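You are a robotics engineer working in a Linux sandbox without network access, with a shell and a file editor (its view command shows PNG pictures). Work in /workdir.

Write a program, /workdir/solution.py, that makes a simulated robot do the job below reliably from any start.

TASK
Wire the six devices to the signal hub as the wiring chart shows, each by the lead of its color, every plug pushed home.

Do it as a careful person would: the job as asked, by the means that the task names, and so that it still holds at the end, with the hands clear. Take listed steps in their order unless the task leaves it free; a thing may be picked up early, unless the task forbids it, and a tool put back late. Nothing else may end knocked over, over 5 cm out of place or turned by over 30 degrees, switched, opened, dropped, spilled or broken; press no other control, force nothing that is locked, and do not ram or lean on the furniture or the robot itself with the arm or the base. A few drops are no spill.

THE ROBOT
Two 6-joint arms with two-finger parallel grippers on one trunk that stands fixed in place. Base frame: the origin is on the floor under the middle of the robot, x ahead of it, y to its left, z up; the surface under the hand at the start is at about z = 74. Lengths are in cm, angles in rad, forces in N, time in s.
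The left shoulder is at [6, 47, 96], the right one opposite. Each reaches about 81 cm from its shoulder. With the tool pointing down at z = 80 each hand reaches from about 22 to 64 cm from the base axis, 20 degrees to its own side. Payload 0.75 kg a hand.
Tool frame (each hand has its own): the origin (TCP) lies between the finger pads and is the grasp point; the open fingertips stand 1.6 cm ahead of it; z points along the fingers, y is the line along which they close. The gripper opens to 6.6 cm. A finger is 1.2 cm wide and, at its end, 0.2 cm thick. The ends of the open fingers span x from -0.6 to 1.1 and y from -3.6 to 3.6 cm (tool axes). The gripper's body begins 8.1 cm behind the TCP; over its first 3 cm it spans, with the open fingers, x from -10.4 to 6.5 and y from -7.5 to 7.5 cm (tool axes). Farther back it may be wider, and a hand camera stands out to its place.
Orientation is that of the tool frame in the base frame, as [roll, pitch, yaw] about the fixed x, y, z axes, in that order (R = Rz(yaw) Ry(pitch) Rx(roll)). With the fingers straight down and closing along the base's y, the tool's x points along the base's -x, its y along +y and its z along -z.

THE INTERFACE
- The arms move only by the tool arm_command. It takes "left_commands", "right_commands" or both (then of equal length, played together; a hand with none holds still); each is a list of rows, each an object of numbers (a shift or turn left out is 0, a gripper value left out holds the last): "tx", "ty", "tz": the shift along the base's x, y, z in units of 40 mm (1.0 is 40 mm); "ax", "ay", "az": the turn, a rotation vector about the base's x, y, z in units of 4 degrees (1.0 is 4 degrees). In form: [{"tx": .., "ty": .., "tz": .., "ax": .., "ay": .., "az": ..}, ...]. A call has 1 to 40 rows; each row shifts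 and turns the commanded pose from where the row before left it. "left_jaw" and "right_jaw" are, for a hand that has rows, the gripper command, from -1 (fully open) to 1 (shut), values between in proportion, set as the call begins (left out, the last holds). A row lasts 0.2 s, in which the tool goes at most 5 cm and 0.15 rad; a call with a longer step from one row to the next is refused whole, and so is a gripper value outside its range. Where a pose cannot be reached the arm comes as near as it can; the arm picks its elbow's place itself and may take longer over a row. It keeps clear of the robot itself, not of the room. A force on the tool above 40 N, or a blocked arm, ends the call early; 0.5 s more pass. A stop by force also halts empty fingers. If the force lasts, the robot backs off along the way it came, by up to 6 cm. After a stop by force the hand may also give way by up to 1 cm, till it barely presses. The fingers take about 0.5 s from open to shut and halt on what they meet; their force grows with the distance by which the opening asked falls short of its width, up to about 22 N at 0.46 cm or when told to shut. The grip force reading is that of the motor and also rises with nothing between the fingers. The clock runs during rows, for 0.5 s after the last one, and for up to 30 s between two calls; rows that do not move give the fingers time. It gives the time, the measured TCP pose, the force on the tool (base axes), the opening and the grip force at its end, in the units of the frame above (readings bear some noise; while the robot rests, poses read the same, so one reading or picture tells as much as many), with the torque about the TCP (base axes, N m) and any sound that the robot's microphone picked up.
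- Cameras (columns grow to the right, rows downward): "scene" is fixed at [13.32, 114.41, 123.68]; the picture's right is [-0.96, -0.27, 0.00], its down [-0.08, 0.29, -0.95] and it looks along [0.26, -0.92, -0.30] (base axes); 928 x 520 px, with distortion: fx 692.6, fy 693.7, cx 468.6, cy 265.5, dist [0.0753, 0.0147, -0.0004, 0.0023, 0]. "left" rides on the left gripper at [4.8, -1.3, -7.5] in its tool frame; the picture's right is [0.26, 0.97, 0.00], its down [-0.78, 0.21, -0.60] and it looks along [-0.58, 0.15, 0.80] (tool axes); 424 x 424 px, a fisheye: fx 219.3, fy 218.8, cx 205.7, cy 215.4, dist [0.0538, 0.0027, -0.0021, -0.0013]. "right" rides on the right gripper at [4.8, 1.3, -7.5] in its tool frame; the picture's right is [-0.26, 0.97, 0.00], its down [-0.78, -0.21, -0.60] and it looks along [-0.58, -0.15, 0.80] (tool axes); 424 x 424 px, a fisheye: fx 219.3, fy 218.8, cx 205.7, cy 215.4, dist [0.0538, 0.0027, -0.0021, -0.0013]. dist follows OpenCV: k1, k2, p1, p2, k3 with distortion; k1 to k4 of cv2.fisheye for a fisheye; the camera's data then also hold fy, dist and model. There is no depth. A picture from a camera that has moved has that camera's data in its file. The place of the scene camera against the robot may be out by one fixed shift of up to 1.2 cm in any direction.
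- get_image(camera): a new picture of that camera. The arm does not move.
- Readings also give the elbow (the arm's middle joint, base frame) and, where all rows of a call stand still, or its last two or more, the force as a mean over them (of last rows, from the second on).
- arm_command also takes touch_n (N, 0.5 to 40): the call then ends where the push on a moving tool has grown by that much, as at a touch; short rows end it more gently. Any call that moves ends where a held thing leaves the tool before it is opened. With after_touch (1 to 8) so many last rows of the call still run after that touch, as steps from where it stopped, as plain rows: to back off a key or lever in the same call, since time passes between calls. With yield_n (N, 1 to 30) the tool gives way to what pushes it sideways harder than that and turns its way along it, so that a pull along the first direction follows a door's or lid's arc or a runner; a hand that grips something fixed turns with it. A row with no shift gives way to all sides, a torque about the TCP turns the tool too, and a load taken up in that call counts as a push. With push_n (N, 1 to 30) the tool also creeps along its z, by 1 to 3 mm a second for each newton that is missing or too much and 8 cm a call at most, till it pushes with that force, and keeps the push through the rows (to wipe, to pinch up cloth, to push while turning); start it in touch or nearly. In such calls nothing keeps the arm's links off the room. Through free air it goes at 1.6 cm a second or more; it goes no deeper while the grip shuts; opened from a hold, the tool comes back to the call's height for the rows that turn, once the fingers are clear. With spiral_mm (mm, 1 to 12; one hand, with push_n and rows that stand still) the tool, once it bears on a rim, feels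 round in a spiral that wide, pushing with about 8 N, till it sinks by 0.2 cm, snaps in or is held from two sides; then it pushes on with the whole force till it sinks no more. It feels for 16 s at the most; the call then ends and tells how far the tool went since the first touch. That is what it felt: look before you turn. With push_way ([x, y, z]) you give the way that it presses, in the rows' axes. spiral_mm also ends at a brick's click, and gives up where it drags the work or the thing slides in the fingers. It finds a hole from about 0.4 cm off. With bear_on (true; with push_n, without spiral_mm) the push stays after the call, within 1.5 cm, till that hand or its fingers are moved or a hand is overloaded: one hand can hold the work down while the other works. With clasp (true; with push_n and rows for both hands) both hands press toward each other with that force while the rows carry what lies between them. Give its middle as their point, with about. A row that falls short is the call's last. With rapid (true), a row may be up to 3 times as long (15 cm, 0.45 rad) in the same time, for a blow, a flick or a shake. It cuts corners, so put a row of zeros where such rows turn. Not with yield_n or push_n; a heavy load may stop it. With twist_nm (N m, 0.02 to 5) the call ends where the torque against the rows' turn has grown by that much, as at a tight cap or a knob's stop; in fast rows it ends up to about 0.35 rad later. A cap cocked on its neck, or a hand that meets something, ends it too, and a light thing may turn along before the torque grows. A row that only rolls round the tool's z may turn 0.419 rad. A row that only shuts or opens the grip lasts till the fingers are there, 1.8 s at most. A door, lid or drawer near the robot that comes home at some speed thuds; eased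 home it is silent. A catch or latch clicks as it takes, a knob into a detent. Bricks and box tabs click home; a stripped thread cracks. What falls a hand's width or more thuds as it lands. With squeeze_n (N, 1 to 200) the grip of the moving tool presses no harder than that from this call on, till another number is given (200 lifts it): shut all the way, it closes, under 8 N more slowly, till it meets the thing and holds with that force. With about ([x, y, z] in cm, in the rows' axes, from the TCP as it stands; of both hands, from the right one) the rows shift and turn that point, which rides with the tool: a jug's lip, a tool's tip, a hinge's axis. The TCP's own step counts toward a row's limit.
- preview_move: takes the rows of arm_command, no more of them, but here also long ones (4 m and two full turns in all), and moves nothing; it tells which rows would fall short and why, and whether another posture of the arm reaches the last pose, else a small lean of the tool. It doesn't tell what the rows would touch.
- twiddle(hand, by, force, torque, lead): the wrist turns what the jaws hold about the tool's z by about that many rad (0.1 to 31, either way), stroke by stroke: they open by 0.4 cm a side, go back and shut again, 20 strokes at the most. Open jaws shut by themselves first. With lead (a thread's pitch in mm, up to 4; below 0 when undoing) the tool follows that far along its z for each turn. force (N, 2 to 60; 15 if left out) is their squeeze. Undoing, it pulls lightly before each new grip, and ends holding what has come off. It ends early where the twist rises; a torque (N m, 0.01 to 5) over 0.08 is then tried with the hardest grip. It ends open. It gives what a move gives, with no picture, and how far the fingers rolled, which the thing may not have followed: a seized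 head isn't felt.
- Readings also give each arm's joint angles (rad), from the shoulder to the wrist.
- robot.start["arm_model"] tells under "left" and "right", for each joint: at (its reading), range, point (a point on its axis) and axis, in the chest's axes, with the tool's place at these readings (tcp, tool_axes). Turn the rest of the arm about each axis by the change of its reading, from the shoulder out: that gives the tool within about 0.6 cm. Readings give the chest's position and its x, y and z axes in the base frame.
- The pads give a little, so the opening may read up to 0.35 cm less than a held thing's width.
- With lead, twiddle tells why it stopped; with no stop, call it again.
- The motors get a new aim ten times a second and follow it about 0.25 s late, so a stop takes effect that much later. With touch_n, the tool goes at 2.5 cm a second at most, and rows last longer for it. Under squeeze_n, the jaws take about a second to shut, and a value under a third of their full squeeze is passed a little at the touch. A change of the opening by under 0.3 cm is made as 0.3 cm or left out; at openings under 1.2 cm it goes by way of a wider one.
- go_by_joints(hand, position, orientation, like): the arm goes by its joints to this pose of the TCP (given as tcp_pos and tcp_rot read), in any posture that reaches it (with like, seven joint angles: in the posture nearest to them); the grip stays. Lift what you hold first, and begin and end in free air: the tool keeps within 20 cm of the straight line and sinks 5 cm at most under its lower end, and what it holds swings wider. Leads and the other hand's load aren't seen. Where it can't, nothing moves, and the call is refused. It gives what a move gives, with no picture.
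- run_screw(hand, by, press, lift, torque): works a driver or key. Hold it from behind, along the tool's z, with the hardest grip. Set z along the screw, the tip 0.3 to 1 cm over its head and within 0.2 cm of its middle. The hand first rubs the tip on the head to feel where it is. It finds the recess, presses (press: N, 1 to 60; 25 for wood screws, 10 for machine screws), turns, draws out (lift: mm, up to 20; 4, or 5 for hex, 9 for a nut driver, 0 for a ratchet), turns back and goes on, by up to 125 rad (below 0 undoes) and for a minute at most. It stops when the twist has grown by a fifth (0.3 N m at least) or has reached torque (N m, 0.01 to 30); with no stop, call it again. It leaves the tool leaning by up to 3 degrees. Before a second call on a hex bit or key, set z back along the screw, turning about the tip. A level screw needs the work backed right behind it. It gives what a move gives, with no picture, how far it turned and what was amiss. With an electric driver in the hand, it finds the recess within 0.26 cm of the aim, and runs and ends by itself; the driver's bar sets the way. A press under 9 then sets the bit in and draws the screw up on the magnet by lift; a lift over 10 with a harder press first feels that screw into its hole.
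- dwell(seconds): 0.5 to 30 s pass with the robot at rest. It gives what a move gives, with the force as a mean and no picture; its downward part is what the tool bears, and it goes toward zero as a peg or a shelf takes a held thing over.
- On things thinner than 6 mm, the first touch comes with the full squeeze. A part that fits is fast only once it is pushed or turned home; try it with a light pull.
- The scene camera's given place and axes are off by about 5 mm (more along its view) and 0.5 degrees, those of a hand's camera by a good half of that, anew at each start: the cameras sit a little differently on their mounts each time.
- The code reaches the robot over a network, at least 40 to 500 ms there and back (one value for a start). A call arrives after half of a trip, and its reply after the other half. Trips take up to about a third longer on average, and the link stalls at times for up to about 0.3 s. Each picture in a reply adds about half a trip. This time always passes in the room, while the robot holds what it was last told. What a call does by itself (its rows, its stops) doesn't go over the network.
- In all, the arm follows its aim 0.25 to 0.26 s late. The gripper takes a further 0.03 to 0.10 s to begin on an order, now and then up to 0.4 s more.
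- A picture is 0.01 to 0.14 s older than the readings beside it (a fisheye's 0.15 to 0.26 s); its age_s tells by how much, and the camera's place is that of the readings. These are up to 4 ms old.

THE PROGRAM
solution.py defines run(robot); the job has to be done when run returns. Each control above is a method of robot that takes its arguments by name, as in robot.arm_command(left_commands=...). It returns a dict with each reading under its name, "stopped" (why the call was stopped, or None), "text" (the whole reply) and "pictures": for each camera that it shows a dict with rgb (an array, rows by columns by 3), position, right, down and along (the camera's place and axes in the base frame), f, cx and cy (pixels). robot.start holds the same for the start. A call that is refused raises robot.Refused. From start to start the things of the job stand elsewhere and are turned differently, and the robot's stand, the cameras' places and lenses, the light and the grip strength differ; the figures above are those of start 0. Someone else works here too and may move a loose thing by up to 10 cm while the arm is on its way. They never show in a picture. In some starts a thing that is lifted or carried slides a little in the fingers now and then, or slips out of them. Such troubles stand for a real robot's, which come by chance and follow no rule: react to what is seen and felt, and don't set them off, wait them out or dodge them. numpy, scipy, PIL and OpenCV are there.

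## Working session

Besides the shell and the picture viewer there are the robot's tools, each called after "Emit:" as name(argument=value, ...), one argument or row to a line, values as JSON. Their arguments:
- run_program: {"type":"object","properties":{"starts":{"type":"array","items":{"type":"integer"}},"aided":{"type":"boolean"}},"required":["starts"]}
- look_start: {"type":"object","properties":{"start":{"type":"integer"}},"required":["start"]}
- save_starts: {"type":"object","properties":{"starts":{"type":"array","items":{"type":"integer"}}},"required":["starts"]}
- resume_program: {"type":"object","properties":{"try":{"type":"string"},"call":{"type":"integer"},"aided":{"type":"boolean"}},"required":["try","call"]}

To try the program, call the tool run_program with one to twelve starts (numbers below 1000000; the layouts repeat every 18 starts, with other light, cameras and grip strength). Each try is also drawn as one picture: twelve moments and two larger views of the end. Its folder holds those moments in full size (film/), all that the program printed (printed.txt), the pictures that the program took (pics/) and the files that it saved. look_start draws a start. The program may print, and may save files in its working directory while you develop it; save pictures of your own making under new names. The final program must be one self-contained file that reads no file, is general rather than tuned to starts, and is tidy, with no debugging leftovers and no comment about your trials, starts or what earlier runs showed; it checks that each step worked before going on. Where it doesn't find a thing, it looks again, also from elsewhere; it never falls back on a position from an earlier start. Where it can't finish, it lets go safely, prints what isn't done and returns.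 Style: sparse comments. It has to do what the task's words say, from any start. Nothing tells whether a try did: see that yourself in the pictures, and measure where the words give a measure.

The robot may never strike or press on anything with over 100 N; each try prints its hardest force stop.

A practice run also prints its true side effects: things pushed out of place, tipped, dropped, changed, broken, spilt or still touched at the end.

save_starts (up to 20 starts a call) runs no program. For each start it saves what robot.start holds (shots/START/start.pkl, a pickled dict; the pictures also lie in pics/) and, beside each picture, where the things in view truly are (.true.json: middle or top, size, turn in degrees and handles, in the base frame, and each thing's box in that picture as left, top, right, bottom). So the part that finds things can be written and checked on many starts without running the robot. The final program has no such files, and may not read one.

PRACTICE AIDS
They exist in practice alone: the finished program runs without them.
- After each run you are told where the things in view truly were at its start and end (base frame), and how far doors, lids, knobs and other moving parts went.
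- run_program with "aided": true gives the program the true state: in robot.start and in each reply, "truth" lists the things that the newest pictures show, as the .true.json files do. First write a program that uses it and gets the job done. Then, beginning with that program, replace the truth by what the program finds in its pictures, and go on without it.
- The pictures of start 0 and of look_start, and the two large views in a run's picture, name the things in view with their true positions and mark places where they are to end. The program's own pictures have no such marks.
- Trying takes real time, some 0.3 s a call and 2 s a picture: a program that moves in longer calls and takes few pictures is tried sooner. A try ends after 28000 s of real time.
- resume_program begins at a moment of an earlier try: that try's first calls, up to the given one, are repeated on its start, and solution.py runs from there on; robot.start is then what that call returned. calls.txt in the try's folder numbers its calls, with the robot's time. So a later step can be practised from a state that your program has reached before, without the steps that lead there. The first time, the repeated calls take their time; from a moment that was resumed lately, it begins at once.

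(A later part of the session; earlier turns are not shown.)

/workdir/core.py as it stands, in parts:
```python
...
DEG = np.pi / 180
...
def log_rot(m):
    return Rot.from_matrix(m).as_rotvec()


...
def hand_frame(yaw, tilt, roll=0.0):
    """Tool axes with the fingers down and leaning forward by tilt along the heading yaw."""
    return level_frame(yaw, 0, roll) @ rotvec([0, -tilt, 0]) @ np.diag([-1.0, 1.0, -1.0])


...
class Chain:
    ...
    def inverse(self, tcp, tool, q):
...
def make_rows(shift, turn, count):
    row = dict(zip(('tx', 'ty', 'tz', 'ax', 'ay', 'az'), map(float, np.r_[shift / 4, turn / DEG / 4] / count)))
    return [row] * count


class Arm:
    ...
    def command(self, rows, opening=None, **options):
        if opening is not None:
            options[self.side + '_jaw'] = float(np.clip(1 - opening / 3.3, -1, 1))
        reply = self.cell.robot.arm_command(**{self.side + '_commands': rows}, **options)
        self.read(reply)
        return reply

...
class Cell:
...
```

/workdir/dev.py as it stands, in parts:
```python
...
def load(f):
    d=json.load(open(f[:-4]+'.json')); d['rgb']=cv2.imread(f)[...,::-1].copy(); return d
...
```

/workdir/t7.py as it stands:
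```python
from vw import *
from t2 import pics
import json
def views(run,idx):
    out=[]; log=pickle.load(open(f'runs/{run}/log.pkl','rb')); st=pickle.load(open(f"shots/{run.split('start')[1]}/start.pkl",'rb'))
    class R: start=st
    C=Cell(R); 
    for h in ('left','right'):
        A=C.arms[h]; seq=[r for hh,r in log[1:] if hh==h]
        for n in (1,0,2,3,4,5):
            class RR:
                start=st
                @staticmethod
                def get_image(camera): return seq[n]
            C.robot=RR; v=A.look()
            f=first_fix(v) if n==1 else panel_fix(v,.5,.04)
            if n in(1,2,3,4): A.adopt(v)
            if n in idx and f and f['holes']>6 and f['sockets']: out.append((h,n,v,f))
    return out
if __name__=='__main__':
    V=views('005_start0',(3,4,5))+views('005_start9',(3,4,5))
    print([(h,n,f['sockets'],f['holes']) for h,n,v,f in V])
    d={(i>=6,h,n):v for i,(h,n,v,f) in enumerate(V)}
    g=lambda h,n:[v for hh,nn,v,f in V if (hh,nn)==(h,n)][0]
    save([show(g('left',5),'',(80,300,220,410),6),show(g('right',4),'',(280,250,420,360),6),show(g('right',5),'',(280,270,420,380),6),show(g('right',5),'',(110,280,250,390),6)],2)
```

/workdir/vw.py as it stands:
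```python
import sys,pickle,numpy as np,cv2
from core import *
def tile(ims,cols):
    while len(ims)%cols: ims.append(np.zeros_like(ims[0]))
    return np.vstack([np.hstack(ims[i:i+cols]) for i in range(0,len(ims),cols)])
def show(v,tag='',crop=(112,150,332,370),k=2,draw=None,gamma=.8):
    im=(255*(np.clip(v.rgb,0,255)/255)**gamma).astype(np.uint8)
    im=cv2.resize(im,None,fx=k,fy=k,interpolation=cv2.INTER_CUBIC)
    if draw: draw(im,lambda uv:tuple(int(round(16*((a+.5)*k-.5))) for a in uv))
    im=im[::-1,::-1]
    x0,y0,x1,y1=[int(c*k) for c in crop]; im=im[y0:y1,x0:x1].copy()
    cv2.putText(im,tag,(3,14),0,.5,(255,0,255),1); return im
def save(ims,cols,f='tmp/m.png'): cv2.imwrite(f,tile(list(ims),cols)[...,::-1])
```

Emit:
run_program(
  starts=[0,2,4,5],
)

```text
start 0: the program crashed; ended at 63 s after 43 calls; force stops 0; side effects: none; picture: runs/007_start0/film.png
truly, at the start (base frame, cm): yellow lead middle [27.2, -10.6, 74.4]; yellow plug middle [38.4, -4.9, 74.7], turned -86.0 degrees; yellow plug middle [39.9, -13.1, 74.7], turned -81.0 degrees; black lead middle [31.7, -27.6, 74.3]; black plug middle [41.6, -19.6, 74.7], turned -70.0 degrees; black plug middle [44.4, -27.1, 74.7], turned -70.0 degrees; red lead middle [33.2, 19.4, 74.3]; red plug middle [45.7, 17.6, 74.7], turned -117.0 degrees; red plug middle [42.1, 10.4, 74.7], turned -117.0 degrees; white lead middle [33.8, -3.9, 74.3]; white plug middle [46.4, -1.5, 74.7], turned -97.0 degrees; white plug middle [45.0, -9.4, 74.7], turned -92.0 degrees; blue lead middle [35.6, 33.9, 74.3]; blue plug middle [48.3, 34.1, 74.7], turned -108.0 degrees; blue plug middle [45.8, 26.4, 74.7], turned -108.0 degrees; green lead middle [34.6, -37.2, 74.3]
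truly, at the end (base frame, cm): yellow lead middle [27.2, -10.6, 74.4]; yellow plug middle [38.4, -4.9, 74.7], turned -86.0 degrees; yellow plug middle [39.9, -13.1, 74.7], turned -81.0 degrees; black lead middle [31.7, -27.6, 74.3]; black plug middle [41.6, -19.6, 74.7], turned -70.0 degrees; black plug middle [44.4, -27.1, 74.7], turned -70.0 degrees; red lead middle [35.6, 4.3, 74.5]; red plug middle [48.4, 0.7, 74.8], turned -111.0 degrees; red plug middle [43.3, 9.2, 74.7], turned -43.0 degrees; white lead middle [33.8, -4.0, 74.3]; white plug middle [46.4, -1.5, 74.7], turned -97.0 degrees; white plug middle [45.0, -9.4, 74.7], turned -93.0 degrees; blue lead middle [35.6, 33.9, 74.3]; blue plug middle [48.3, 34.1, 74.7], turned -108.0 degrees; blue plug middle [45.8, 26.4, 74.7], turned -108.0 degrees; green lead middle [34.6, -37.2, 74.3]
Traceback (most recent call last):
  File "solution.py", line 31, in run
    A=C.arms[side]; p=plugs[side][k]; P('====',side,colour,sock,off)
                      ~~~~~~~~~~~^^^
IndexError: list index out of range

start 2: the program crashed; ended at 3 s after 2 calls; force stops 0; side effects: none; picture: runs/007_start2/film.png
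truly, at the start (base frame, cm): yellow lead middle [30.8, -8.9, 74.3]; yellow plug middle [42.9, -4.9, 74.7], turned -90.0 degrees; yellow plug middle [42.9, -12.9, 74.7], turned -90.0 degrees; black lead middle [25.9, -21.9, 74.3]; black plug middle [38.4, -19.8, 74.7], turned -100.0 degrees; black plug middle [37.2, -27.6, 74.7], turned -103.0 degrees; red lead middle [32.9, 10.0, 74.3]; red plug middle [47.0, 10.2, 74.7], turned -109.0 degrees; red plug middle [41.2, 1.7, 74.7], turned -103.0 degrees; white lead middle [31.5, 2.4, 74.4]; white plug middle [43.5, 6.3, 74.7], turned -90.0 degrees; white plug middle [43.6, -1.7, 74.7], turned -90.0 degrees; blue lead middle [28.6, 33.3, 74.3]; blue plug middle [41.3, 33.2, 74.7], turned -109.0 degrees; blue plug middle [38.8, 25.6, 74.7], turned -109.0 degrees; green lead middle [30.9, -24.8, 74.4]
truly, at the end (base frame, cm): yellow lead middle [30.8, -8.9, 74.3]; yellow plug middle [42.9, -4.9, 74.7], turned -90.0 degrees; yellow plug middle [42.9, -12.9, 74.7], turned -90.0 degrees; black lead middle [25.9, -21.9, 74.3]; black plug middle [38.4, -19.8, 74.7], turned -100.0 degrees; black plug middle [37.2, -27.6, 74.7], turned -103.0 degrees; red lead middle [32.9, 10.0, 74.3]; red plug middle [47.0, 10.2, 74.7], turned -109.0 degrees; red plug middle [41.2, 1.7, 74.7], turned -103.0 degrees; white lead middle [31.5, 2.4, 74.4]; white plug middle [43.5, 6.3, 74.7], turned -90.0 degrees; white plug middle [43.6, -1.7, 74.7], turned -90.0 degrees; blue lead middle [28.6, 33.3, 74.3]; blue plug middle [41.3, 33.2, 74.7], turned -109.0 degrees; blue plug middle [38.8, 25.6, 74.7], turned -109.0 degrees; green lead middle [30.9, -24.8, 74.4]
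Traceback (most recent call last):
  File "solution.py", line 24, in run
    A.adopt(v); P(C.origin,A.error,f['sockets'],f['holes']); keep('first',v)
                                   ~^^^^^^^^^^^
TypeError: 'NoneType' object is not subscriptable

start 4: the program crashed; ended at 45 s after 43 calls; force stops 0; side effects: none; picture: runs/007_start4/film.png
truly, at the start (base frame, cm): yellow lead middle [32.5, -5.2, 74.4]; yellow plug middle [45.0, -7.3, 74.7], turned -118.0 degrees; yellow plug middle [41.3, -14.4, 74.7], turned -116.0 degrees; black lead middle [35.3, -13.8, 74.3]; black plug middle [47.8, -14.7, 74.7], turned -115.0 degrees; black plug middle [45.0, -22.3, 74.7], turned -112.0 degrees; red lead middle [34.1, 17.4, 74.3]; red plug middle [46.8, 18.5, 74.7], turned -103.0 degrees; red plug middle [44.9, 10.8, 74.7], turned -103.0 degrees; white lead middle [33.4, 10.7, 74.4]; white plug middle [44.1, 15.8, 74.7], turned -92.0 degrees; white plug middle [46.6, 6.8, 74.7], turned -88.0 degrees; blue lead middle [26.2, 31.3, 74.3]; blue plug middle [38.8, 32.5, 74.7], turned -103.0 degrees; blue plug middle [37.0, 24.7, 74.7], turned -103.0 degrees; green lead middle [26.5, -29.9, 74.3]
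truly, at the end (base frame, cm): yellow lead middle [32.5, -5.2, 74.4]; yellow plug middle [45.0, -7.3, 74.7], turned -118.0 degrees; yellow plug middle [41.3, -14.4, 74.7], turned -116.0 degrees; black lead middle [35.3, -13.8, 74.3]; black plug middle [47.8, -14.7, 74.7], turned -115.0 degrees; black plug middle [45.0, -22.3, 74.7], turned -112.0 degrees; red lead middle [37.8, 6.5, 75.4]; red plug middle [50.3, 1.2, 78.5], turned -94.0 degrees; red plug middle [45.4, 9.5, 74.7], turned -55.0 degrees; white lead middle [34.2, 7.2, 74.4]; white plug middle [44.4, 15.5, 74.7], turned -65.0 degrees; white plug middle [46.7, 6.8, 74.7], turned -79.0 degrees; blue lead middle [26.2, 31.3, 74.3]; blue plug middle [38.8, 32.5, 74.7], turned -103.0 degrees; blue plug middle [37.0, 24.7, 74.7], turned -103.0 degrees; green lead middle [26.5, -29.9, 74.3]
Traceback (most recent call last):
  File "solution.py", line 31, in run
    A=C.arms[side]; p=plugs[side][k]; P('====',side,colour,sock,off)
                      ~~~~~~~~~~~^^^
IndexError: list index out of range

start 5: the program crashed; ended at 3 s after 2 calls; force stops 0; side effects: none; picture: runs/007_start5/film.png
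truly, at the start (base frame, cm): yellow lead middle [33.8, -10.5, 74.3]; yellow plug middle [45.5, -5.7, 74.7], turned -86.0 degrees; yellow plug middle [46.1, -13.7, 74.7], turned -86.0 degrees; black lead middle [34.5, -15.2, 74.4]; black plug middle [45.9, -9.7, 74.7], turned -83.0 degrees; black plug middle [46.9, -17.6, 74.7], turned -83.0 degrees; red lead middle [31.2, 9.4, 74.4]; red plug middle [40.4, 18.7, 74.7], turned -61.0 degrees; red plug middle [43.8, 10.2, 74.7], turned -66.0 degrees; white lead middle [35.5, 2.8, 74.4]; white plug middle [47.7, 6.6, 74.7], turned -93.0 degrees; white plug middle [47.4, -1.4, 74.7], turned -87.0 degrees; blue lead middle [35.2, 37.4, 74.3]; blue plug middle [47.7, 35.1, 74.7], turned -119.0 degrees; blue plug middle [43.9, 28.1, 74.7], turned -119.0 degrees; green lead middle [33.9, -42.5, 74.3]
truly, at the end (base frame, cm): yellow lead middle [33.8, -10.5, 74.3]; yellow plug middle [45.5, -5.7, 74.7], turned -86.0 degrees; yellow plug middle [46.1, -13.7, 74.7], turned -86.0 degrees; black lead middle [34.5, -15.2, 74.4]; black plug middle [45.9, -9.7, 74.7], turned -83.0 degrees; black plug middle [46.9, -17.6, 74.7], turned -83.0 degrees; red lead middle [31.2, 9.4, 74.4]; red plug middle [40.4, 18.7, 74.7], turned -61.0 degrees; red plug middle [43.8, 10.2, 74.7], turned -66.0 degrees; white lead middle [35.5, 2.8, 74.4]; white plug middle [47.7, 6.6, 74.7], turned -93.0 degrees; white plug middle [47.4, -1.4, 74.7], turned -87.0 degrees; blue lead middle [35.2, 37.4, 74.3]; blue plug middle [47.7, 35.1, 74.7], turned -119.0 degrees; blue plug middle [43.9, 28.1, 74.7], turned -119.0 degrees; green lead middle [33.9, -42.5, 74.3]
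Traceback (most recent call last):
  File "solution.py", line 24, in run
    A.adopt(v); P(C.origin,A.error,f['sockets'],f['holes']); keep('first',v)
                                   ~^^^^^^^^^^^
TypeError: 'NoneType' object is not subscriptable
```

```bash
cd /workdir && cut -c1-260 runs/007_start0/log.txt; sed -n '/====/,$p' runs/007_start4/log.txt | cut -c1-260
```

```text
  go [-12  12  10] miss [-0.32  0.54 -0.48] [ 0.5   0.62 -0.38] F [-0.2 -1.5  4. ] open 6.59 None 2.6 []
[52.74 -2.42 78.47] [ 0.    0.    0.49  0.06 -0.08 -0.13] [2, 3, 0, 1, 5, 6, 7, 8] 39
  go [-17   6   7] miss [ 0.26  0.18 -0.09] [-0.18 -0.53  0.81] F [-6.6  9.2  0.2] open 6.59 None 5.5 []
survey [3, 4, 5, 2] 11 err [ 0.49  0.81 -0.15] [ 3.05 -6.03 -5.69] sd [0.08 0.1  0.11 0.17 0.4  0.29]
  go [-17  26   7] miss [-0.43 -0.25  0.67] [-0.43  0.09 -0.04] F [ 5.7 -6.4 -2. ] open 6.59 None 8.7 []
survey [0, 1] 7 err [ 0.61  1.04 -0.16] [ 3.59 -4.78 -6.78] sd [0.11 0.14 0.16 0.22 0.54 0.36]
  go [-18  30  14] miss [ 0.   -0.1   0.11] [-0.12  0.12 -0.56] F [ 3.7 -5.2  0.1] open 6.59 None 11.1 []
  go [-12 -12  10] miss [-0.45 -0.44 -0.57] [-0.83  0.39  0.09] F [1.  0.1 3.2] open 6.59 None 14.2 []
[52.74 -2.42 78.47] [ 0.99  0.35 -0.42 -0.01  0.03 -0.05] [6, 8, 9, 3, 4, 5, 11] 36
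  go [-17  -6   7] miss [-0.02  0.06  0.06] [ 0.22  0.01 -0.11] F [-4.6 -7.6  0.4] open 6.59 None 16.8 []
survey [6, 7, 8, 9] 6 err [ 0.72  0.74 -0.43] [-0.28  1.58 -2.09] sd [0.1  0.12 0.15 0.18 0.51 0.31]
  go [-17 -26   7] miss [ 0.14 -0.07  0.48] [ 0.72 -0.22 -0.3 ] F [ 5.6  5.  -2.8] open 6.59 None 20.1 []
survey [10, 11] 4 err [ 0.72  0.74 -0.43] [-0.28  1.58 -2.09] sd [0.12 0.17 0.17 0.27 0.58 0.44]
  go [-18 -30  14] miss [0.16 0.07 0.13] [ 0.1  -0.3  -0.04] F [4.8 5.1 0. ] open 6.59 None 22.6 []
==== left red 4 (0, 0)
  go [-6.51 21.74  2.41] miss [-0.02  0.05 -0.46] [-0.1   0.58  0.24] F [-5.5  3.2  1.9] open 2.9 None 25.1 []
above [0] 12 err [-0.15  0.33  0.16] [ 3.61 -3.59 -7.8 ] sd [0.05 0.06 0.07 0.2  0.4  0.28]
   plug [(array([-6.18, 21.55, -3.93]), np.float64(1.0))]
  go [-6.67 21.79 -0.39] miss [-0.28  0.23 -0.16] [ 0.1   0.09 -0.64] F [ 2.2 -1.1  3.8] open 2.9 None 27.3 []
above [] 0 err [-0.15  0.33  0.16] [ 3.61 -3.59 -7.8 ] sd [0.3  0.3  0.3  1.14 1.14 1.14]
   plug [(array([-5.96, 21.71, -3.9 ]), np.float64(1.0))]
  go [-6.45 21.96 -2.59] miss [ 0.1  -0.2   0.19] [0.05 0.05 0.21] F [-5.   3.7  4.1] open 2.9 None 29.6 []
shut 1.41 [ 0.31 -0.28  0.28]
  go [-6.45 21.96  2.41] miss [ 0.26 -0.3   0.23] [-0.56 -0.23  0.08] F [ 4.6 -4.9 -4.8] open 1.41 None 33.5 []
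  go [-6.79  5.1   1.59] miss [-0.66  0.29 -0.87] [ 1.66  0.17 -0.54] F [-6.3 11.   2.7] open 1.41 None 35.9 []
d4 [0] 27 err [0.21 0.3  0.57] [ 3.48 -4.79 -6.47] sd [0.03 0.02 0.04 0.03 0.36 0.05]
   hand [ 0.23  0.06 -1.4 ] [ 0.2  -0.6  -1.45] 1.0 36 sd [0.03 0.01 0.02 0.26 0.47 0.17] tip [-4.07  0.31 -0.22] rot [ 1.64 -1.56 -0.51]
  go [-5.37  5.04  1.4 ] miss [ 0.43  0.45 -0.02] [ 0.02 -0.04  0.89] F [-8.2 11.5  2.6] open 1.41 None 37.8 []
d2.5 [0, 1, 7] 30 err [0.27 0.38 0.54] [ 3.73 -4.78 -6.16] sd [0.02 0.01 0.02 0.03 0.16 0.04]
   hand [ 0.19  0.05 -1.38] [ 0.23 -0.61 -1.69] 0.88 37 sd [0.03 0.01 0.02 0.26 0.45 0.17] tip [-1.98  0.57 -0.04] rot [ 0.25 -0.04  1.  ]
  go [-4.23  5.05  1.39] miss [-0.32 -0.16 -0.04] [ 0.27  0.27 -0.15] F [-8.3 10.5  2. ] open 1.41 None 39.8 []
d1.4 [1, 7] 30 err [0.26 0.42 0.54] [ 3.77 -4.85 -6.02] sd [0.02 0.01 0.01 0.03 0.17 0.04]
   hand [ 0.19  0.05 -1.38] [ 0.19 -0.31 -1.56] 0.9 36 sd [0.03 0.01 0.02 0.26 0.46 0.17] tip [-1.65 -0.13 -0.1 ] rot [0.19 0.5  0.11]
  go [-3.44  5.05  1.38] miss [-0.06  0.16  0.07] [-0.27  0.2  -0.31] F [-8.8 10.8  2.5] open 1.41 None 41.7 []
d0.6 [1, 7] 29 err [0.24 0.39 0.53] [ 3.88 -4.86 -5.99] sd [0.01 0.01 0.01 0.03 0.16 0.04]
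   hand [ 0.17  0.05 -1.37] [ 0.16 -0.3  -1.43] 0.95 36 sd [0.03 0.01 0.02 0.26 0.45 0.17] tip [-0.61  0.12  0.01] rot [-0.16  0.15 -0.03]
  go [-2.92  5.05  1.37] miss [-0.2  -0.2  -0.02] [ 0.06 -0.09  0.1 ] F [-9.5 11.6  2.6] open 1.41 None 43.8 []
      tip [-0.3  -0.19 -0.01] []
  go [-2.52  5.05  1.37] miss [-0.27 -0.27 -0.14] [ 0.29 -0.12 -0.08] F [-11.   12.1   1.6] open 1.41 None 45.3 []
      tip [ 0.03 -0.27 -0.13] []
  go [-2.12  5.05  1.37] miss [-0.69 -0.46 -0.26] [ 0.42  0.4  -0.08] F [-13.5  13.2   3.1] open 1.4 None 46.9 []
      tip [ 0.   -0.45 -0.28] []
  go [-1.72  5.05  1.37] miss [-0.95 -0.87 -0.18] [ 0.09  0.08 -0.84] F [-17.4  15.7   2.7] open 1.4 None 49.2 []
      tip [ 0.15 -0.91 -0.18] []
  go [-1.72  5.05  1.37] miss [-0.92 -1.24  0.01] [-0.25 -0.03 -1.16] F [-9.4 -1.5 -3.8] open 1.4 None 52.0 []
      tip [ 0.18 -1.3   0.01] []
  go [-1.72  5.05  1.37] miss [-0.88 -1.28 -0.01] [ 0.02 -0.77 -2.09] F [ -2.5 -14.9  -3.4] open 1.4 None 54.1 []
      tip [ 0.24 -1.38  0.03] []
  go [-1.72  5.05  1.37] miss [-0.87 -1.3   0.01] [-0.16 -0.79 -1.78] F [-17.9   4.7  -4.9] open 1.4 None 56.2 []
      tip [ 0.25 -1.39  0.05] []
pushed [2, 7] 28 err [0.15 0.42 0.59] [ 3.98 -4.91 -5.67] sd [0.01 0.01 0.01 0.04 0.16 0.04]
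   hand [ 0.19  0.04 -1.39] [ 0.18 -1.18 -0.9 ] 0.92 36 sd [0.03 0.01 0.02 0.26 0.47 0.17] tip [ 0.26 -1.35  0.13] rot [-0.07 -1.79 -0.97]
  go [-2.6   3.76  1.44] miss [-0.29  0.35 -0.81] [ 0.77 -0.43 -0.21] F [ 8.3 -9.7 -2.2] open 1.4 None 58.7 []
open [] 28 err [0.22 0.37 0.58] [ 3.94 -4.66 -5.81] sd [0.02 0.01 0.01 0.04 0.23 0.05]
  go [-4.46  4.28  3.69] miss [-0.73 -0.1  -0.4 ] [ 0.4  -0.1  -0.69] F [  9.  -12.2  -4.1] open 2.39 None 62.3 []
off [2, 4, 7, 8, 1] 35 err [0.22 0.38 0.58] [ 3.75 -4.85 -5.91] sd [0.02 0.01 0.01 0.03 0.15 0.03]
   seat [-1.57  0.    0.  ] [0. 0. 0.] 0.0
==== left red 4 (0.3, 0)
  go [-5.65 22.66  2.41] miss [ 0.11 -0.1  -0.36] [-0.1   0.2  -0.13] F [-7.   4.2  2.8] open 2.9 None 18.3 []
above [] 24 err [0.18 1.46 0.24] [-1.65 -4.24 -1.4 ] sd [0.11 0.02 0.11 0.06 0.98 0.07]
   plug [(array([-5.19, 23.82, -4.04]), np.float64(1.0))]
  go [-5.72 23.94 -0.39] miss [ 0.08 -0.05  0.11] [-0.19 -0.35  0.14] F [-3.9  2.2  4.4] open 2.9 None 19.5 []
above [] 0 err [0.18 1.46 0.24] [-1.65 -4.24 -1.4 ] sd [0.3  0.3  0.3  1.14 1.14 1.14]
   plug [(array([-5.23, 23.97, -4.09]), np.float64(1.0))]
  go [-5.77 24.09 -2.59] miss [-0.39  0.27 -0.06] [0.13 0.22 0.06] F [-0.5 -0.8  6.6] open 2.9 None 21.2 []
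shut 1.4 [-0.19  0.57 -0.07]
  go [-5.77 24.09  2.41] miss [ 0.22 -0.2  -0.13] [-0.27  0.07 -0.02] F [ 0.3  0.7 -5. ] open 1.39 None 24.1 []
  go [-7.52  5.4   1.42] miss [-0.48 -0.11 -0.46] [ 0.91 -0.32 -0.09] F [-7.5 11.7  1.8] open 1.39 None 26.3 []
d4 [0] 26 err [0.42 0.18 0.29] [-1.96 -3.58 -1.24] sd [0.04 0.03 0.05 0.04 0.38 0.06]
   hand [ 0.89  0.04 -1.1 ] [-0.05 -4.45  0.36] 1.0 32 sd [0.04 0.01 0.03 0.26 0.58 0.17] tip [-4.15 -1.04  0.11] rot [ 0.49 -4.08  0.34]
  go [-5.96  5.36  1.17] miss [0.44 0.3  0.12] [-0.3  -0.12  1.01] F [-9.8 11.7  0.9] open 1.39 None 27.5 []
d2.5 [0, 1, 7] 28 err [0.64 0.25 0.36] [-1.59 -3.67 -0.8 ] sd [0.02 0.02 0.02 0.03 0.17 0.04]
   hand [ 0.86  0.05 -1.08] [-0.09 -3.9   0.65] 1.0 32 sd [0.04 0.01 0.03 0.26 0.58 0.16] tip [-1.83  0.75  0.2 ] rot [-0.03  0.38  1.69]
  go [-4.84  5.36  1.14] miss [-0.2  -0.14 -0.05] [ 0.28  0.16 -0.42] F [-10.   11.7   2.2] open 1.39 None 28.6 []
d1.4 [1] 27 err [0.6  0.27 0.37] [-1.66 -3.55 -0.68] sd [0.02 0.02 0.02 0.04 0.22 0.05]
   hand [ 0.86  0.04 -1.08] [-0.07 -3.67  0.7 ] 1.0 32 sd [0.04 0.01 0.03 0.26 0.57 0.16] tip [-1.61  0.16 -0.05] rot [ 0.21  0.54 -0.31]
  go [-4.04  5.36  1.14] miss [-0.21 -0.32  0.01] [ 0.26 -0.17 -0.28] F [-10.   12.6   2.4] open 1.39 None 29.8 []
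d0.6 [1] 28 err [0.57 0.27 0.43] [-1.61 -3.5  -0.75] sd [0.02 0.01 0.02 0.04 0.22 0.05]
   hand [ 0.85  0.04 -1.08] [-0.04 -3.7   0.54] 1.0 32 sd [0.04 0.01 0.03 0.27 0.58 0.17] tip [-0.78 -0.08  0.06] rot [ 0.28 -0.12 -0.61]
  go [-3.53  5.37  1.14] miss [-0.1   0.16 -0.01] [ 0.05 -0.02  0.05] F [-6.8  8.3  2. ] open 1.39 None 31.3 []
      tip [-0.2   0.47 -0.01] []
  go [-3.13  5.37  1.14] miss [-0.32  0.15 -0.09] [ 0.06  0.21 -0.07] F [-12.1  13.    2.6] open 1.39 None 32.5 []
      tip [-0.02  0.45 -0.11] []
  go [-2.73  5.37  1.14] miss [-0.6  -0.19 -0.07] [-0.18  0.26 -0.43] F [-9.3  8.1  2.4] open 1.39 None 33.7 []
      tip [ 0.1   0.08 -0.09] []
  go [-2.33  5.37  1.14] miss [-0.72 -0.25 -0.09] [-0.01  0.48 -0.53] F [-18.4  15.4   3. ] open 1.39 None 35.6 []
      tip [ 0.37  0.02 -0.12] []
  go [-2.33  5.37  1.14] miss [-0.16 -0.25 -0.14] [-0.28 -0.43 -0.75] F [-9.1 -0.1  1.7] open 1.39 None 37.4 ['heard:snap']
      tip [ 0.95  0.   -0.12] ['heard: snap']
  go [-2.33  5.37  1.14] miss [-0.15 -0.29 -0.16] [-0.18 -0.32 -0.7 ] F [-17.9   8.2   1.4] open 1.39 None 39.2 []
      tip [ 0.96 -0.03 -0.15] []
  go [-2.33  5.37  1.14] miss [-0.12 -0.35 -0.19] [-0.41 -0.42 -0.45] F [-26.8  13.7   1.2] open 1.39 None 41.0 []
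      tip [ 0.99 -0.08 -0.17] []
pushed [1] 28 err [0.61 0.38 0.5 ] [-1.43 -3.56 -0.54] sd [0.02 0.01 0.01 0.04 0.25 0.04]
   hand [ 0.82  0.04 -1.07] [-0.05 -4.23  0.4 ] 1.0 33 sd [0.04 0.01 0.03 0.26 0.56 0.16] tip [ 1.03  0.03 -0.06] rot [-0.26 -1.   -0.44]
  go [-2.38  5.12  1.01] miss [-0.07  0.13  0.06] [ 0.11 -0.18  0.13] F [ 3.7 -6.4  5.7] open 1.39 None 42.3 []
open [1] 28 err [0.63 0.25 0.42] [-1.52 -3.47 -0.61] sd [0.02 0.01 0.01 0.04 0.25 0.04]
  go [-3.93  5.18  4.03] miss [-0.17  0.47 -0.57] [ 0.79 -0.1   0.14] F [ 11.  -12.7  -3.8] open 2.39 None 44.9 []
off [2, 7, 1] 34 err [0.62 0.2  0.44] [-1.63 -3.51 -0.69] sd [0.02 0.01 0.01 0.03 0.16 0.04]
   seat [-1.59  0.15 -0.  ] [-0.39  2.88 -3.56] 1.0
```

```bash
cd /workdir && ls runs/007_start4/film | tr '\n' ' '; cat > t19.py <<'E'
from vw import *
from plugs import *
from t8 import drawfit
np.set_printoptions(precision=1,suppress=True,linewidth=200)
ims=[]
for s in (0,4):
    L,M=pickle.load(open(f'runs/007_start{s}/log.pkl','rb'))
    for side,q0,q1,q,before,lead,far,forced,st in M:
        if not forced and side=='left': print('far ' if far else 'near','want',np.clip((q1-q0)*1e3,-99,99),'before',np.sign(before).astype(int),'miss',(q-q1)*1e3)
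    ims+=[show(l[2],l[0],(0,100,424,424),1.2) for l in L if l[0] in('d4','end')]
    ims+=[show(l[2],l[0],(0,100,424,424),1.2) for l in L if l[0] in('survey',)][:1]
save(ims,3)
E
rm tmp/m.png; python t19.py
```

```text
00_0s.png 01_7s.png 02_7s.png 03_12s.png 04_18s.png 05_24s.png 06_24s.png 07_30s.png 08_36s.png 09_41s.png 10_41s.png 11_45s.png far  want [-52.7  99.   99.  -99.  -99.   99. ] before [0 0 0 0 0 0] miss [ -3.3  -6.   24.7   2.  -11.2  -5.6]
far  want [  9.3  99.  -99.   99.   99.  -99. ] before [-1  1  1 -1 -1  1] miss [-3.  -1.3  6.6 -9.6 -9.1 16.5]
far  want [-99.  -99.   99.   54.6 -99.  -99. ] before [-1  1 -1  1  1 -1] miss [  9.8 -20.4   2.8   7.8  13.3   4.5]
far  want [ -5.1 -99.   99.  -99.   46.7  99. ] before [-1 -1  1  1 -1 -1] miss [ -0.9  -1.4  -2.6   7.3   0.7 -14.6]
far  want [-55.9  99.  -99.  -69.2 -99.  -99. ] before [-1 -1  1 -1  1  1] miss [ -3.6  11.   -2.2  21.1  -3.9 -16. ]
near want [-20.1  62.6  21.4 -99.  -99.   76. ] before [-1  1 -1  1 -1 -1] miss [ -3.2  -3.8  15.4  12.1 -12.8 -23.8]
near want [ -4.2  62.7 -22.6 -99.  -37.4  99. ] before [-1  1  1 -1 -1  1] miss [ 3.5 -1.  -9.4 13.8 12.7 -8.2]
far  want [ -2.9 -99.   11.7  99.   99.  -99. ] before [-1  1 -1 -1 -1  1] miss [  1.    1.4 -10.    7.3  -1.2  -2. ]
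far  want [ 99.  99. -99. -99.  99.  99.] before [-1 -1 -1  1  1 -1] miss [  9.5   5.8  18.6 -11.5   3.    1.8]
near want [-33.7  37.3 -92.8  62.8  25.7 -62.4] before [ 1  1 -1  1  1  1] miss [-9.5  1.3 -2.  -1.4  4.5  5.4]
near want [ -6.3  24.9 -50.7  14.4   9.5 -34.8] before [-1  1 -1  1  1 -1] miss [ 5.4  1.3 -2.6  3.5  7.4 -2. ]
near want [-15.6  20.1 -38.8   0.5   3.8 -20.3] before [-1  1 -1  1  1 -1] miss [ -3.  -12.9  22.3   5.  -14.9  -4.9]
far  want [ 23.1 -95.2  85.6  -8.3  17.7  23.7] before [-1  1 -1  1  1 -1] miss [ 12.1 -10.1  34.7 -11.3 -18.2  11.8]
far  want [-59.3  65.1  99.  -99.  -99.   99. ] before [0 0 0 0 0 0] miss [ -1.9 -10.2  29.1  -3.7 -13.4  -1.1]
far  want [ 26.3  99.  -99.   99.   99.  -99. ] before [-1  1  1 -1 -1  1] miss [ 2.  -1.8  5.9 -4.8 -9.  19.3]
far  want [-99.  -99.   99.   43.2 -99.  -99. ] before [ 1  1 -1  1  1 -1] miss [  2.6 -12.4   1.1   8.2   8.9   1. ]
far  want [-14.7 -99.   99.  -99.   50.1  36.8] before [-1 -1  1  1 -1 -1] miss [ -0.7  -2.   -5.8   7.2   8.5 -22. ]
far  want [-53.1  99.  -99.  -99.  -99.  -28.1] before [-1 -1  1 -1  1  1] miss [-1.7 11.3 -6.4  6.9 -5.3 -7.5]
near want [ -5.6  69.9  -1.9 -99.  -48.8  99. ] before [-1  1 -1 -1 -1 -1] miss [  0.8  -1.6   0.7 -12.6  -3.3  15.1]
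near want [ -3.7  52.5   2.8 -57.  -44.8  55. ] before [-1  1 -1 -1 -1  1] miss [ 0.5 -7.6 17.7 -8.5 -4.4 10.8]
far  want [  6.5 -99.  -18.2  99.   99.  -99. ] before [-1  1  1 -1 -1  1] miss [ -1.4   9.  -11.5  10.2  -1.4  -8.7]
far  want [ 99.   99.  -99.   -5.2  99.   99. ] before [ 1 -1 -1  1  1 -1] miss [ 12.2   8.3   2.  -16.    6.1  14. ]
near want [-61.6   8.2 -43.   99.   25.4 -99. ] before [ 1  1 -1  1  1  1] miss [-8.3  0.6 -5.  -1.3  2.9  9.8]
near want [ -3.8  17.5 -25.8   3.6  -8.8 -35.4] before [-1  1 -1  1  1 -1] miss [ 3.9  2.3 -3.7  1.9  5.  -6.6]
near want [-13.8  19.9 -38.7  -1.9   7.  -11.9] before [-1  1 -1  1 -1 -1] miss [  7.5   6.2 -11.7  -4.3   8.    0.9]
far  want [ 20.1 -99.   93.6  -5.7  14.2  19.4] before [-1  1 -1  1  1 -1] miss [  0.6  -5.8  31.8 -14.4 -13.2  11.7]
```

View /workdir/tmp/m.png

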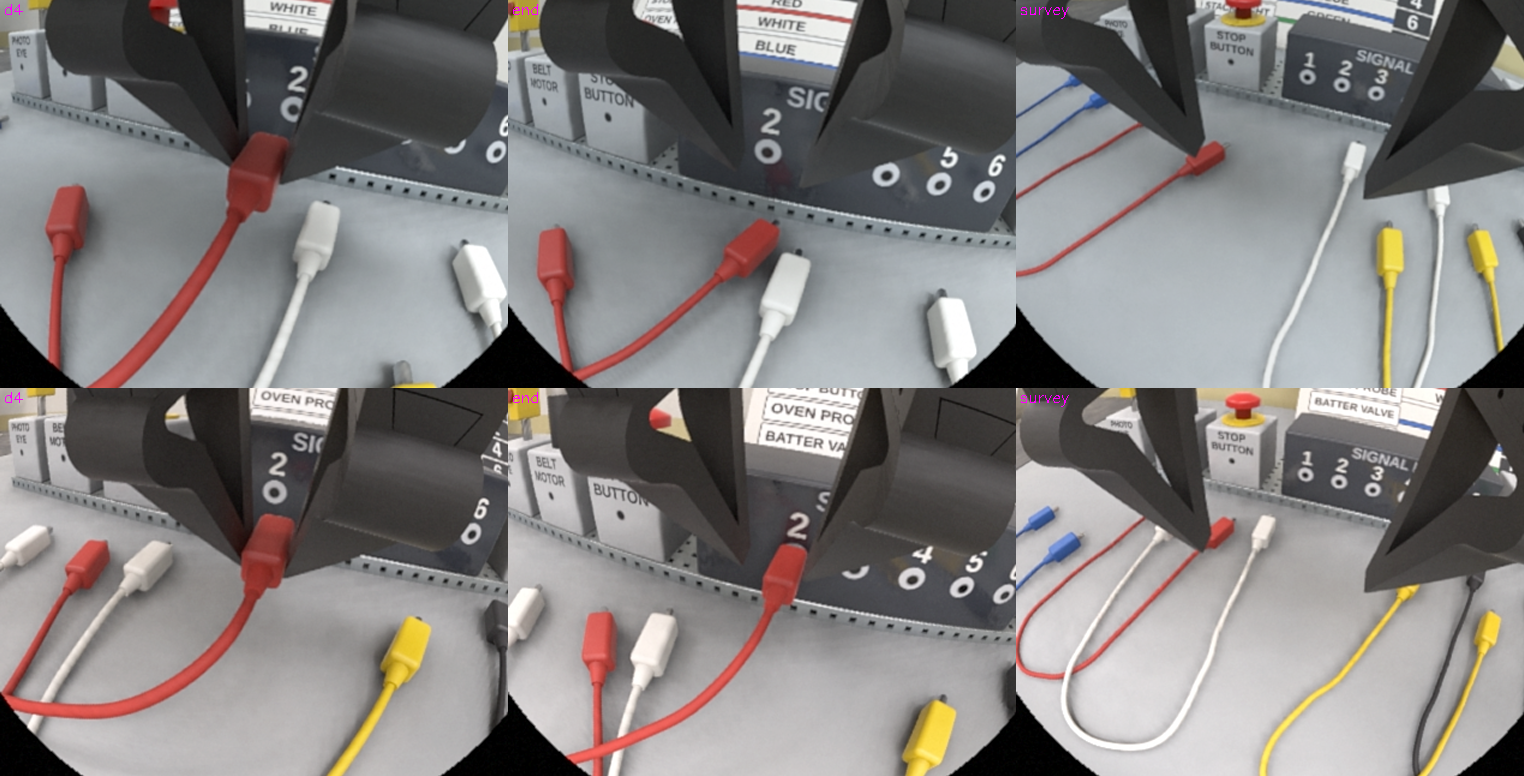

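```bash
cd /workdir && cp solution.py exp007.py && cat > solution.py <<'E'
import sys,pickle; sys.path.insert(0,'/workdir')
from plugs import *
import os
def run(robot):
    L=[]; S=int(os.getcwd().split('start')[-1]); C=Cell(robot); rng=np.random.default_rng(S)
    side='left' if S in(0,2) else 'right'; A=C.arms[side]; sg=1 if side=='left' else -1
    cmd=[A.read_tcp.copy(),A.read_axes.copy()]; qc=A.q
    def go(p,R,frac,tag):
        nonlocal qc
        sh,tu=p-cmd[0],log_rot(R@cmd[1].T); rows=[make_rows(sh*f,tu*f,1)[0] for f in frac]
        r=A.command(rows); cmd[:]=p,R; qc=A.chain.inverse(p,R,A.q)[0]
        L.append((tag,qc,A.q.copy(),p.copy(),A.read_tcp.copy(),A.force.copy(),r['time'])); pickle.dump(L,open('log.pkl','wb'))
    R=hand_frame(0,30*DEG); p0=np.array([46,sg*(2 if S in(0,4) else 22),82.])
    go(p0,R,[1/15]*15,'first')
    for k in range(60):
        prof=k%3; d=rng.normal(size=3); d*=rng.choice([.3,.7,1.5])/np.linalg.norm(d); p=cmd[0]+d
        if np.linalg.norm(p-p0)>2.5: p=cmd[0]-d
        frac=[[1,0],[.25]*4+[0],list(np.array([4,4,3,2,1.5,1,.6,.3])/16.4)][prof]
        go(p,R,frac,prof)
        if k%10==9: go(p,R,[0,0,0],'rest')
E
```

```text
(no output)
```

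Emit:
run_program(
  starts=[0,2,4],
)

```text
start 0: the program ran to its end; ended at 128 s after 67 calls; force stops 0; side effects: none; picture: runs/008_start0/film.png
truly, at the start (base frame, cm): yellow lead middle [27.2, -10.6, 74.4]; yellow plug middle [38.4, -4.9, 74.7], turned -86.0 degrees; yellow plug middle [39.9, -13.1, 74.7], turned -81.0 degrees; black lead middle [31.7, -27.6, 74.3]; black plug middle [41.6, -19.6, 74.7], turned -70.0 degrees; black plug middle [44.4, -27.1, 74.7], turned -70.0 degrees; red lead middle [33.2, 19.4, 74.3]; red plug middle [45.7, 17.6, 74.7], turned -117.0 degrees; red plug middle [42.1, 10.4, 74.7], turned -117.0 degrees; white lead middle [33.8, -3.9, 74.3]; white plug middle [46.4, -1.5, 74.7], turned -97.0 degrees; white plug middle [45.0, -9.4, 74.7], turned -92.0 degrees; blue lead middle [35.6, 33.9, 74.3]; blue plug middle [48.3, 34.1, 74.7], turned -108.0 degrees; blue plug middle [45.8, 26.4, 74.7], turned -108.0 degrees; green lead middle [34.6, -37.2, 74.3]
truly, at the end (base frame, cm): yellow lead middle [27.2, -10.6, 74.4]; yellow plug middle [38.4, -4.9, 74.7], turned -86.0 degrees; yellow plug middle [39.9, -13.1, 74.7], turned -81.0 degrees; black lead middle [31.7, -27.6, 74.3]; black plug middle [41.6, -19.6, 74.7], turned -70.0 degrees; black plug middle [44.4, -27.1, 74.7], turned -70.0 degrees; red lead middle [33.2, 19.4, 74.3]; red plug middle [45.7, 17.6, 74.7], turned -117.0 degrees; red plug middle [42.1, 10.4, 74.7], turned -117.0 degrees; white lead middle [33.8, -3.9, 74.3]; white plug middle [46.4, -1.5, 74.7], turned -97.0 degrees; white plug middle [45.0, -9.4, 74.7], turned -92.0 degrees; blue lead middle [35.6, 33.9, 74.3]; blue plug middle [48.3, 34.1, 74.7], turned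 -108.0 degrees; blue plug middle [45.8, 26.4, 74.7], turned -108.0 degrees; green lead middle [34.6, -37.2, 74.3]

start 2: the program ran to its end; ended at 115 s after 67 calls; force stops 0; side effects: none; picture: runs/008_start2/film.png
truly, at the start (base frame, cm): yellow lead middle [30.8, -8.9, 74.3]; yellow plug middle [42.9, -4.9, 74.7], turned -90.0 degrees; yellow plug middle [42.9, -12.9, 74.7], turned -90.0 degrees; black lead middle [25.9, -21.9, 74.3]; black plug middle [38.4, -19.8, 74.7], turned -100.0 degrees; black plug middle [37.2, -27.6, 74.7], turned -103.0 degrees; red lead middle [32.9, 10.0, 74.3]; red plug middle [47.0, 10.2, 74.7], turned -109.0 degrees; red plug middle [41.2, 1.7, 74.7], turned -103.0 degrees; white lead middle [31.5, 2.4, 74.4]; white plug middle [43.5, 6.3, 74.7], turned -90.0 degrees; white plug middle [43.6, -1.7, 74.7], turned -90.0 degrees; blue lead middle [28.6, 33.3, 74.3]; blue plug middle [41.3, 33.2, 74.7], turned -109.0 degrees; blue plug middle [38.8, 25.6, 74.7], turned -109.0 degrees; green lead middle [30.9, -24.8, 74.4]
truly, at the end (base frame, cm): yellow lead middle [30.8, -8.9, 74.3]; yellow plug middle [42.9, -4.9, 74.7], turned -90.0 degrees; yellow plug middle [42.9, -12.9, 74.7], turned -90.0 degrees; black lead middle [25.9, -21.9, 74.3]; black plug middle [38.4, -19.8, 74.7], turned -100.0 degrees; black plug middle [37.2, -27.6, 74.7], turned -103.0 degrees; red lead middle [32.9, 10.0, 74.3]; red plug middle [47.0, 10.2, 74.7], turned -109.0 degrees; red plug middle [41.2, 1.7, 74.7], turned -103.0 degrees; white lead middle [31.5, 2.4, 74.4]; white plug middle [43.5, 6.3, 74.7], turned -90.0 degrees; white plug middle [43.6, -1.7, 74.7], turned -90.0 degrees; blue lead middle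 [28.6, 33.3, 74.3]; blue plug middle [41.3, 33.2, 74.7], turned -109.0 degrees; blue plug middle [38.8, 25.6, 74.7], turned -109.0 degrees; green lead middle [30.9, -24.8, 74.4]

start 4: the program ran to its end; ended at 106 s after 67 calls; force stops 0; side effects: none; picture: runs/008_start4/film.png
truly, at the start (base frame, cm): yellow lead middle [32.5, -5.2, 74.4]; yellow plug middle [45.0, -7.3, 74.7], turned -118.0 degrees; yellow plug middle [41.3, -14.4, 74.7], turned -116.0 degrees; black lead middle [35.3, -13.8, 74.3]; black plug middle [47.8, -14.7, 74.7], turned -115.0 degrees; black plug middle [45.0, -22.3, 74.7], turned -112.0 degrees; red lead middle [34.1, 17.4, 74.3]; red plug middle [46.8, 18.5, 74.7], turned -103.0 degrees; red plug middle [44.9, 10.8, 74.7], turned -103.0 degrees; white lead middle [33.4, 10.7, 74.4]; white plug middle [44.1, 15.8, 74.7], turned -92.0 degrees; white plug middle [46.6, 6.8, 74.7], turned -88.0 degrees; blue lead middle [26.2, 31.3, 74.3]; blue plug middle [38.8, 32.5, 74.7], turned -103.0 degrees; blue plug middle [37.0, 24.7, 74.7], turned -103.0 degrees; green lead middle [26.5, -29.9, 74.3]
truly, at the end (base frame, cm): yellow lead middle [32.5, -5.2, 74.4]; yellow plug middle [45.0, -7.3, 74.7], turned -118.0 degrees; yellow plug middle [41.3, -14.4, 74.7], turned -116.0 degrees; black lead middle [35.3, -13.8, 74.3]; black plug middle [47.8, -14.7, 74.7], turned -115.0 degrees; black plug middle [45.0, -22.3, 74.7], turned -112.0 degrees; red lead middle [34.1, 17.4, 74.3]; red plug middle [46.8, 18.5, 74.7], turned -103.0 degrees; red plug middle [44.9, 10.8, 74.7], turned -103.0 degrees; white lead middle [33.4, 10.7, 74.4]; white plug middle [44.1, 15.8, 74.7], turned -92.0 degrees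; white plug middle [46.6, 6.8, 74.7], turned -88.0 degrees; blue lead middle [26.2, 31.3, 74.3]; blue plug middle [38.8, 32.5, 74.7], turned -103.0 degrees; blue plug middle [37.0, 24.7, 74.7], turned -103.0 degrees; green lead middle [26.5, -29.9, 74.3]
```

```bash
cd /workdir && cat > t20.py <<'E'
import pickle,numpy as np,cv2
ims=[]
for s in (0,2,4):
    L=pickle.load(open(f'runs/008_start{s}/log.pkl','rb'))
    c=np.array([l[1] for l in L])*1e3; q=np.array([l[2] for l in L])*1e3; row=[]
    for j in range(6):
        im=np.full((300,260,3),255,np.uint8); cv2.line(im,(130,0),(130,300),(200,200,200)); 
        for g in range(-40,41,10): cv2.line(im,(0,150-g*4),(260,150-g*4),(220,220,220) if g else (120,120,120))
        for k in range(1,len(L)):
            col={0:(0,0,255),1:(0,170,0),2:(255,0,0),'rest':(0,0,0)}[L[k][0]]
            cv2.circle(im,(int(130+np.clip(q[k,j]-q[k-1,j],-60,60)*2),int(150-4*(c[k,j]-q[k,j]))),2,col,-1)
        cv2.putText(im,f's{s} j{j}',(3,14),0,.5,(0,0,0),1); row.append(im)
    ims.append(np.hstack(row))
cv2.imwrite('tmp/m.png',np.vstack(ims))
E
rm tmp/m.png; python t20.py
```

```text
(no output)
```

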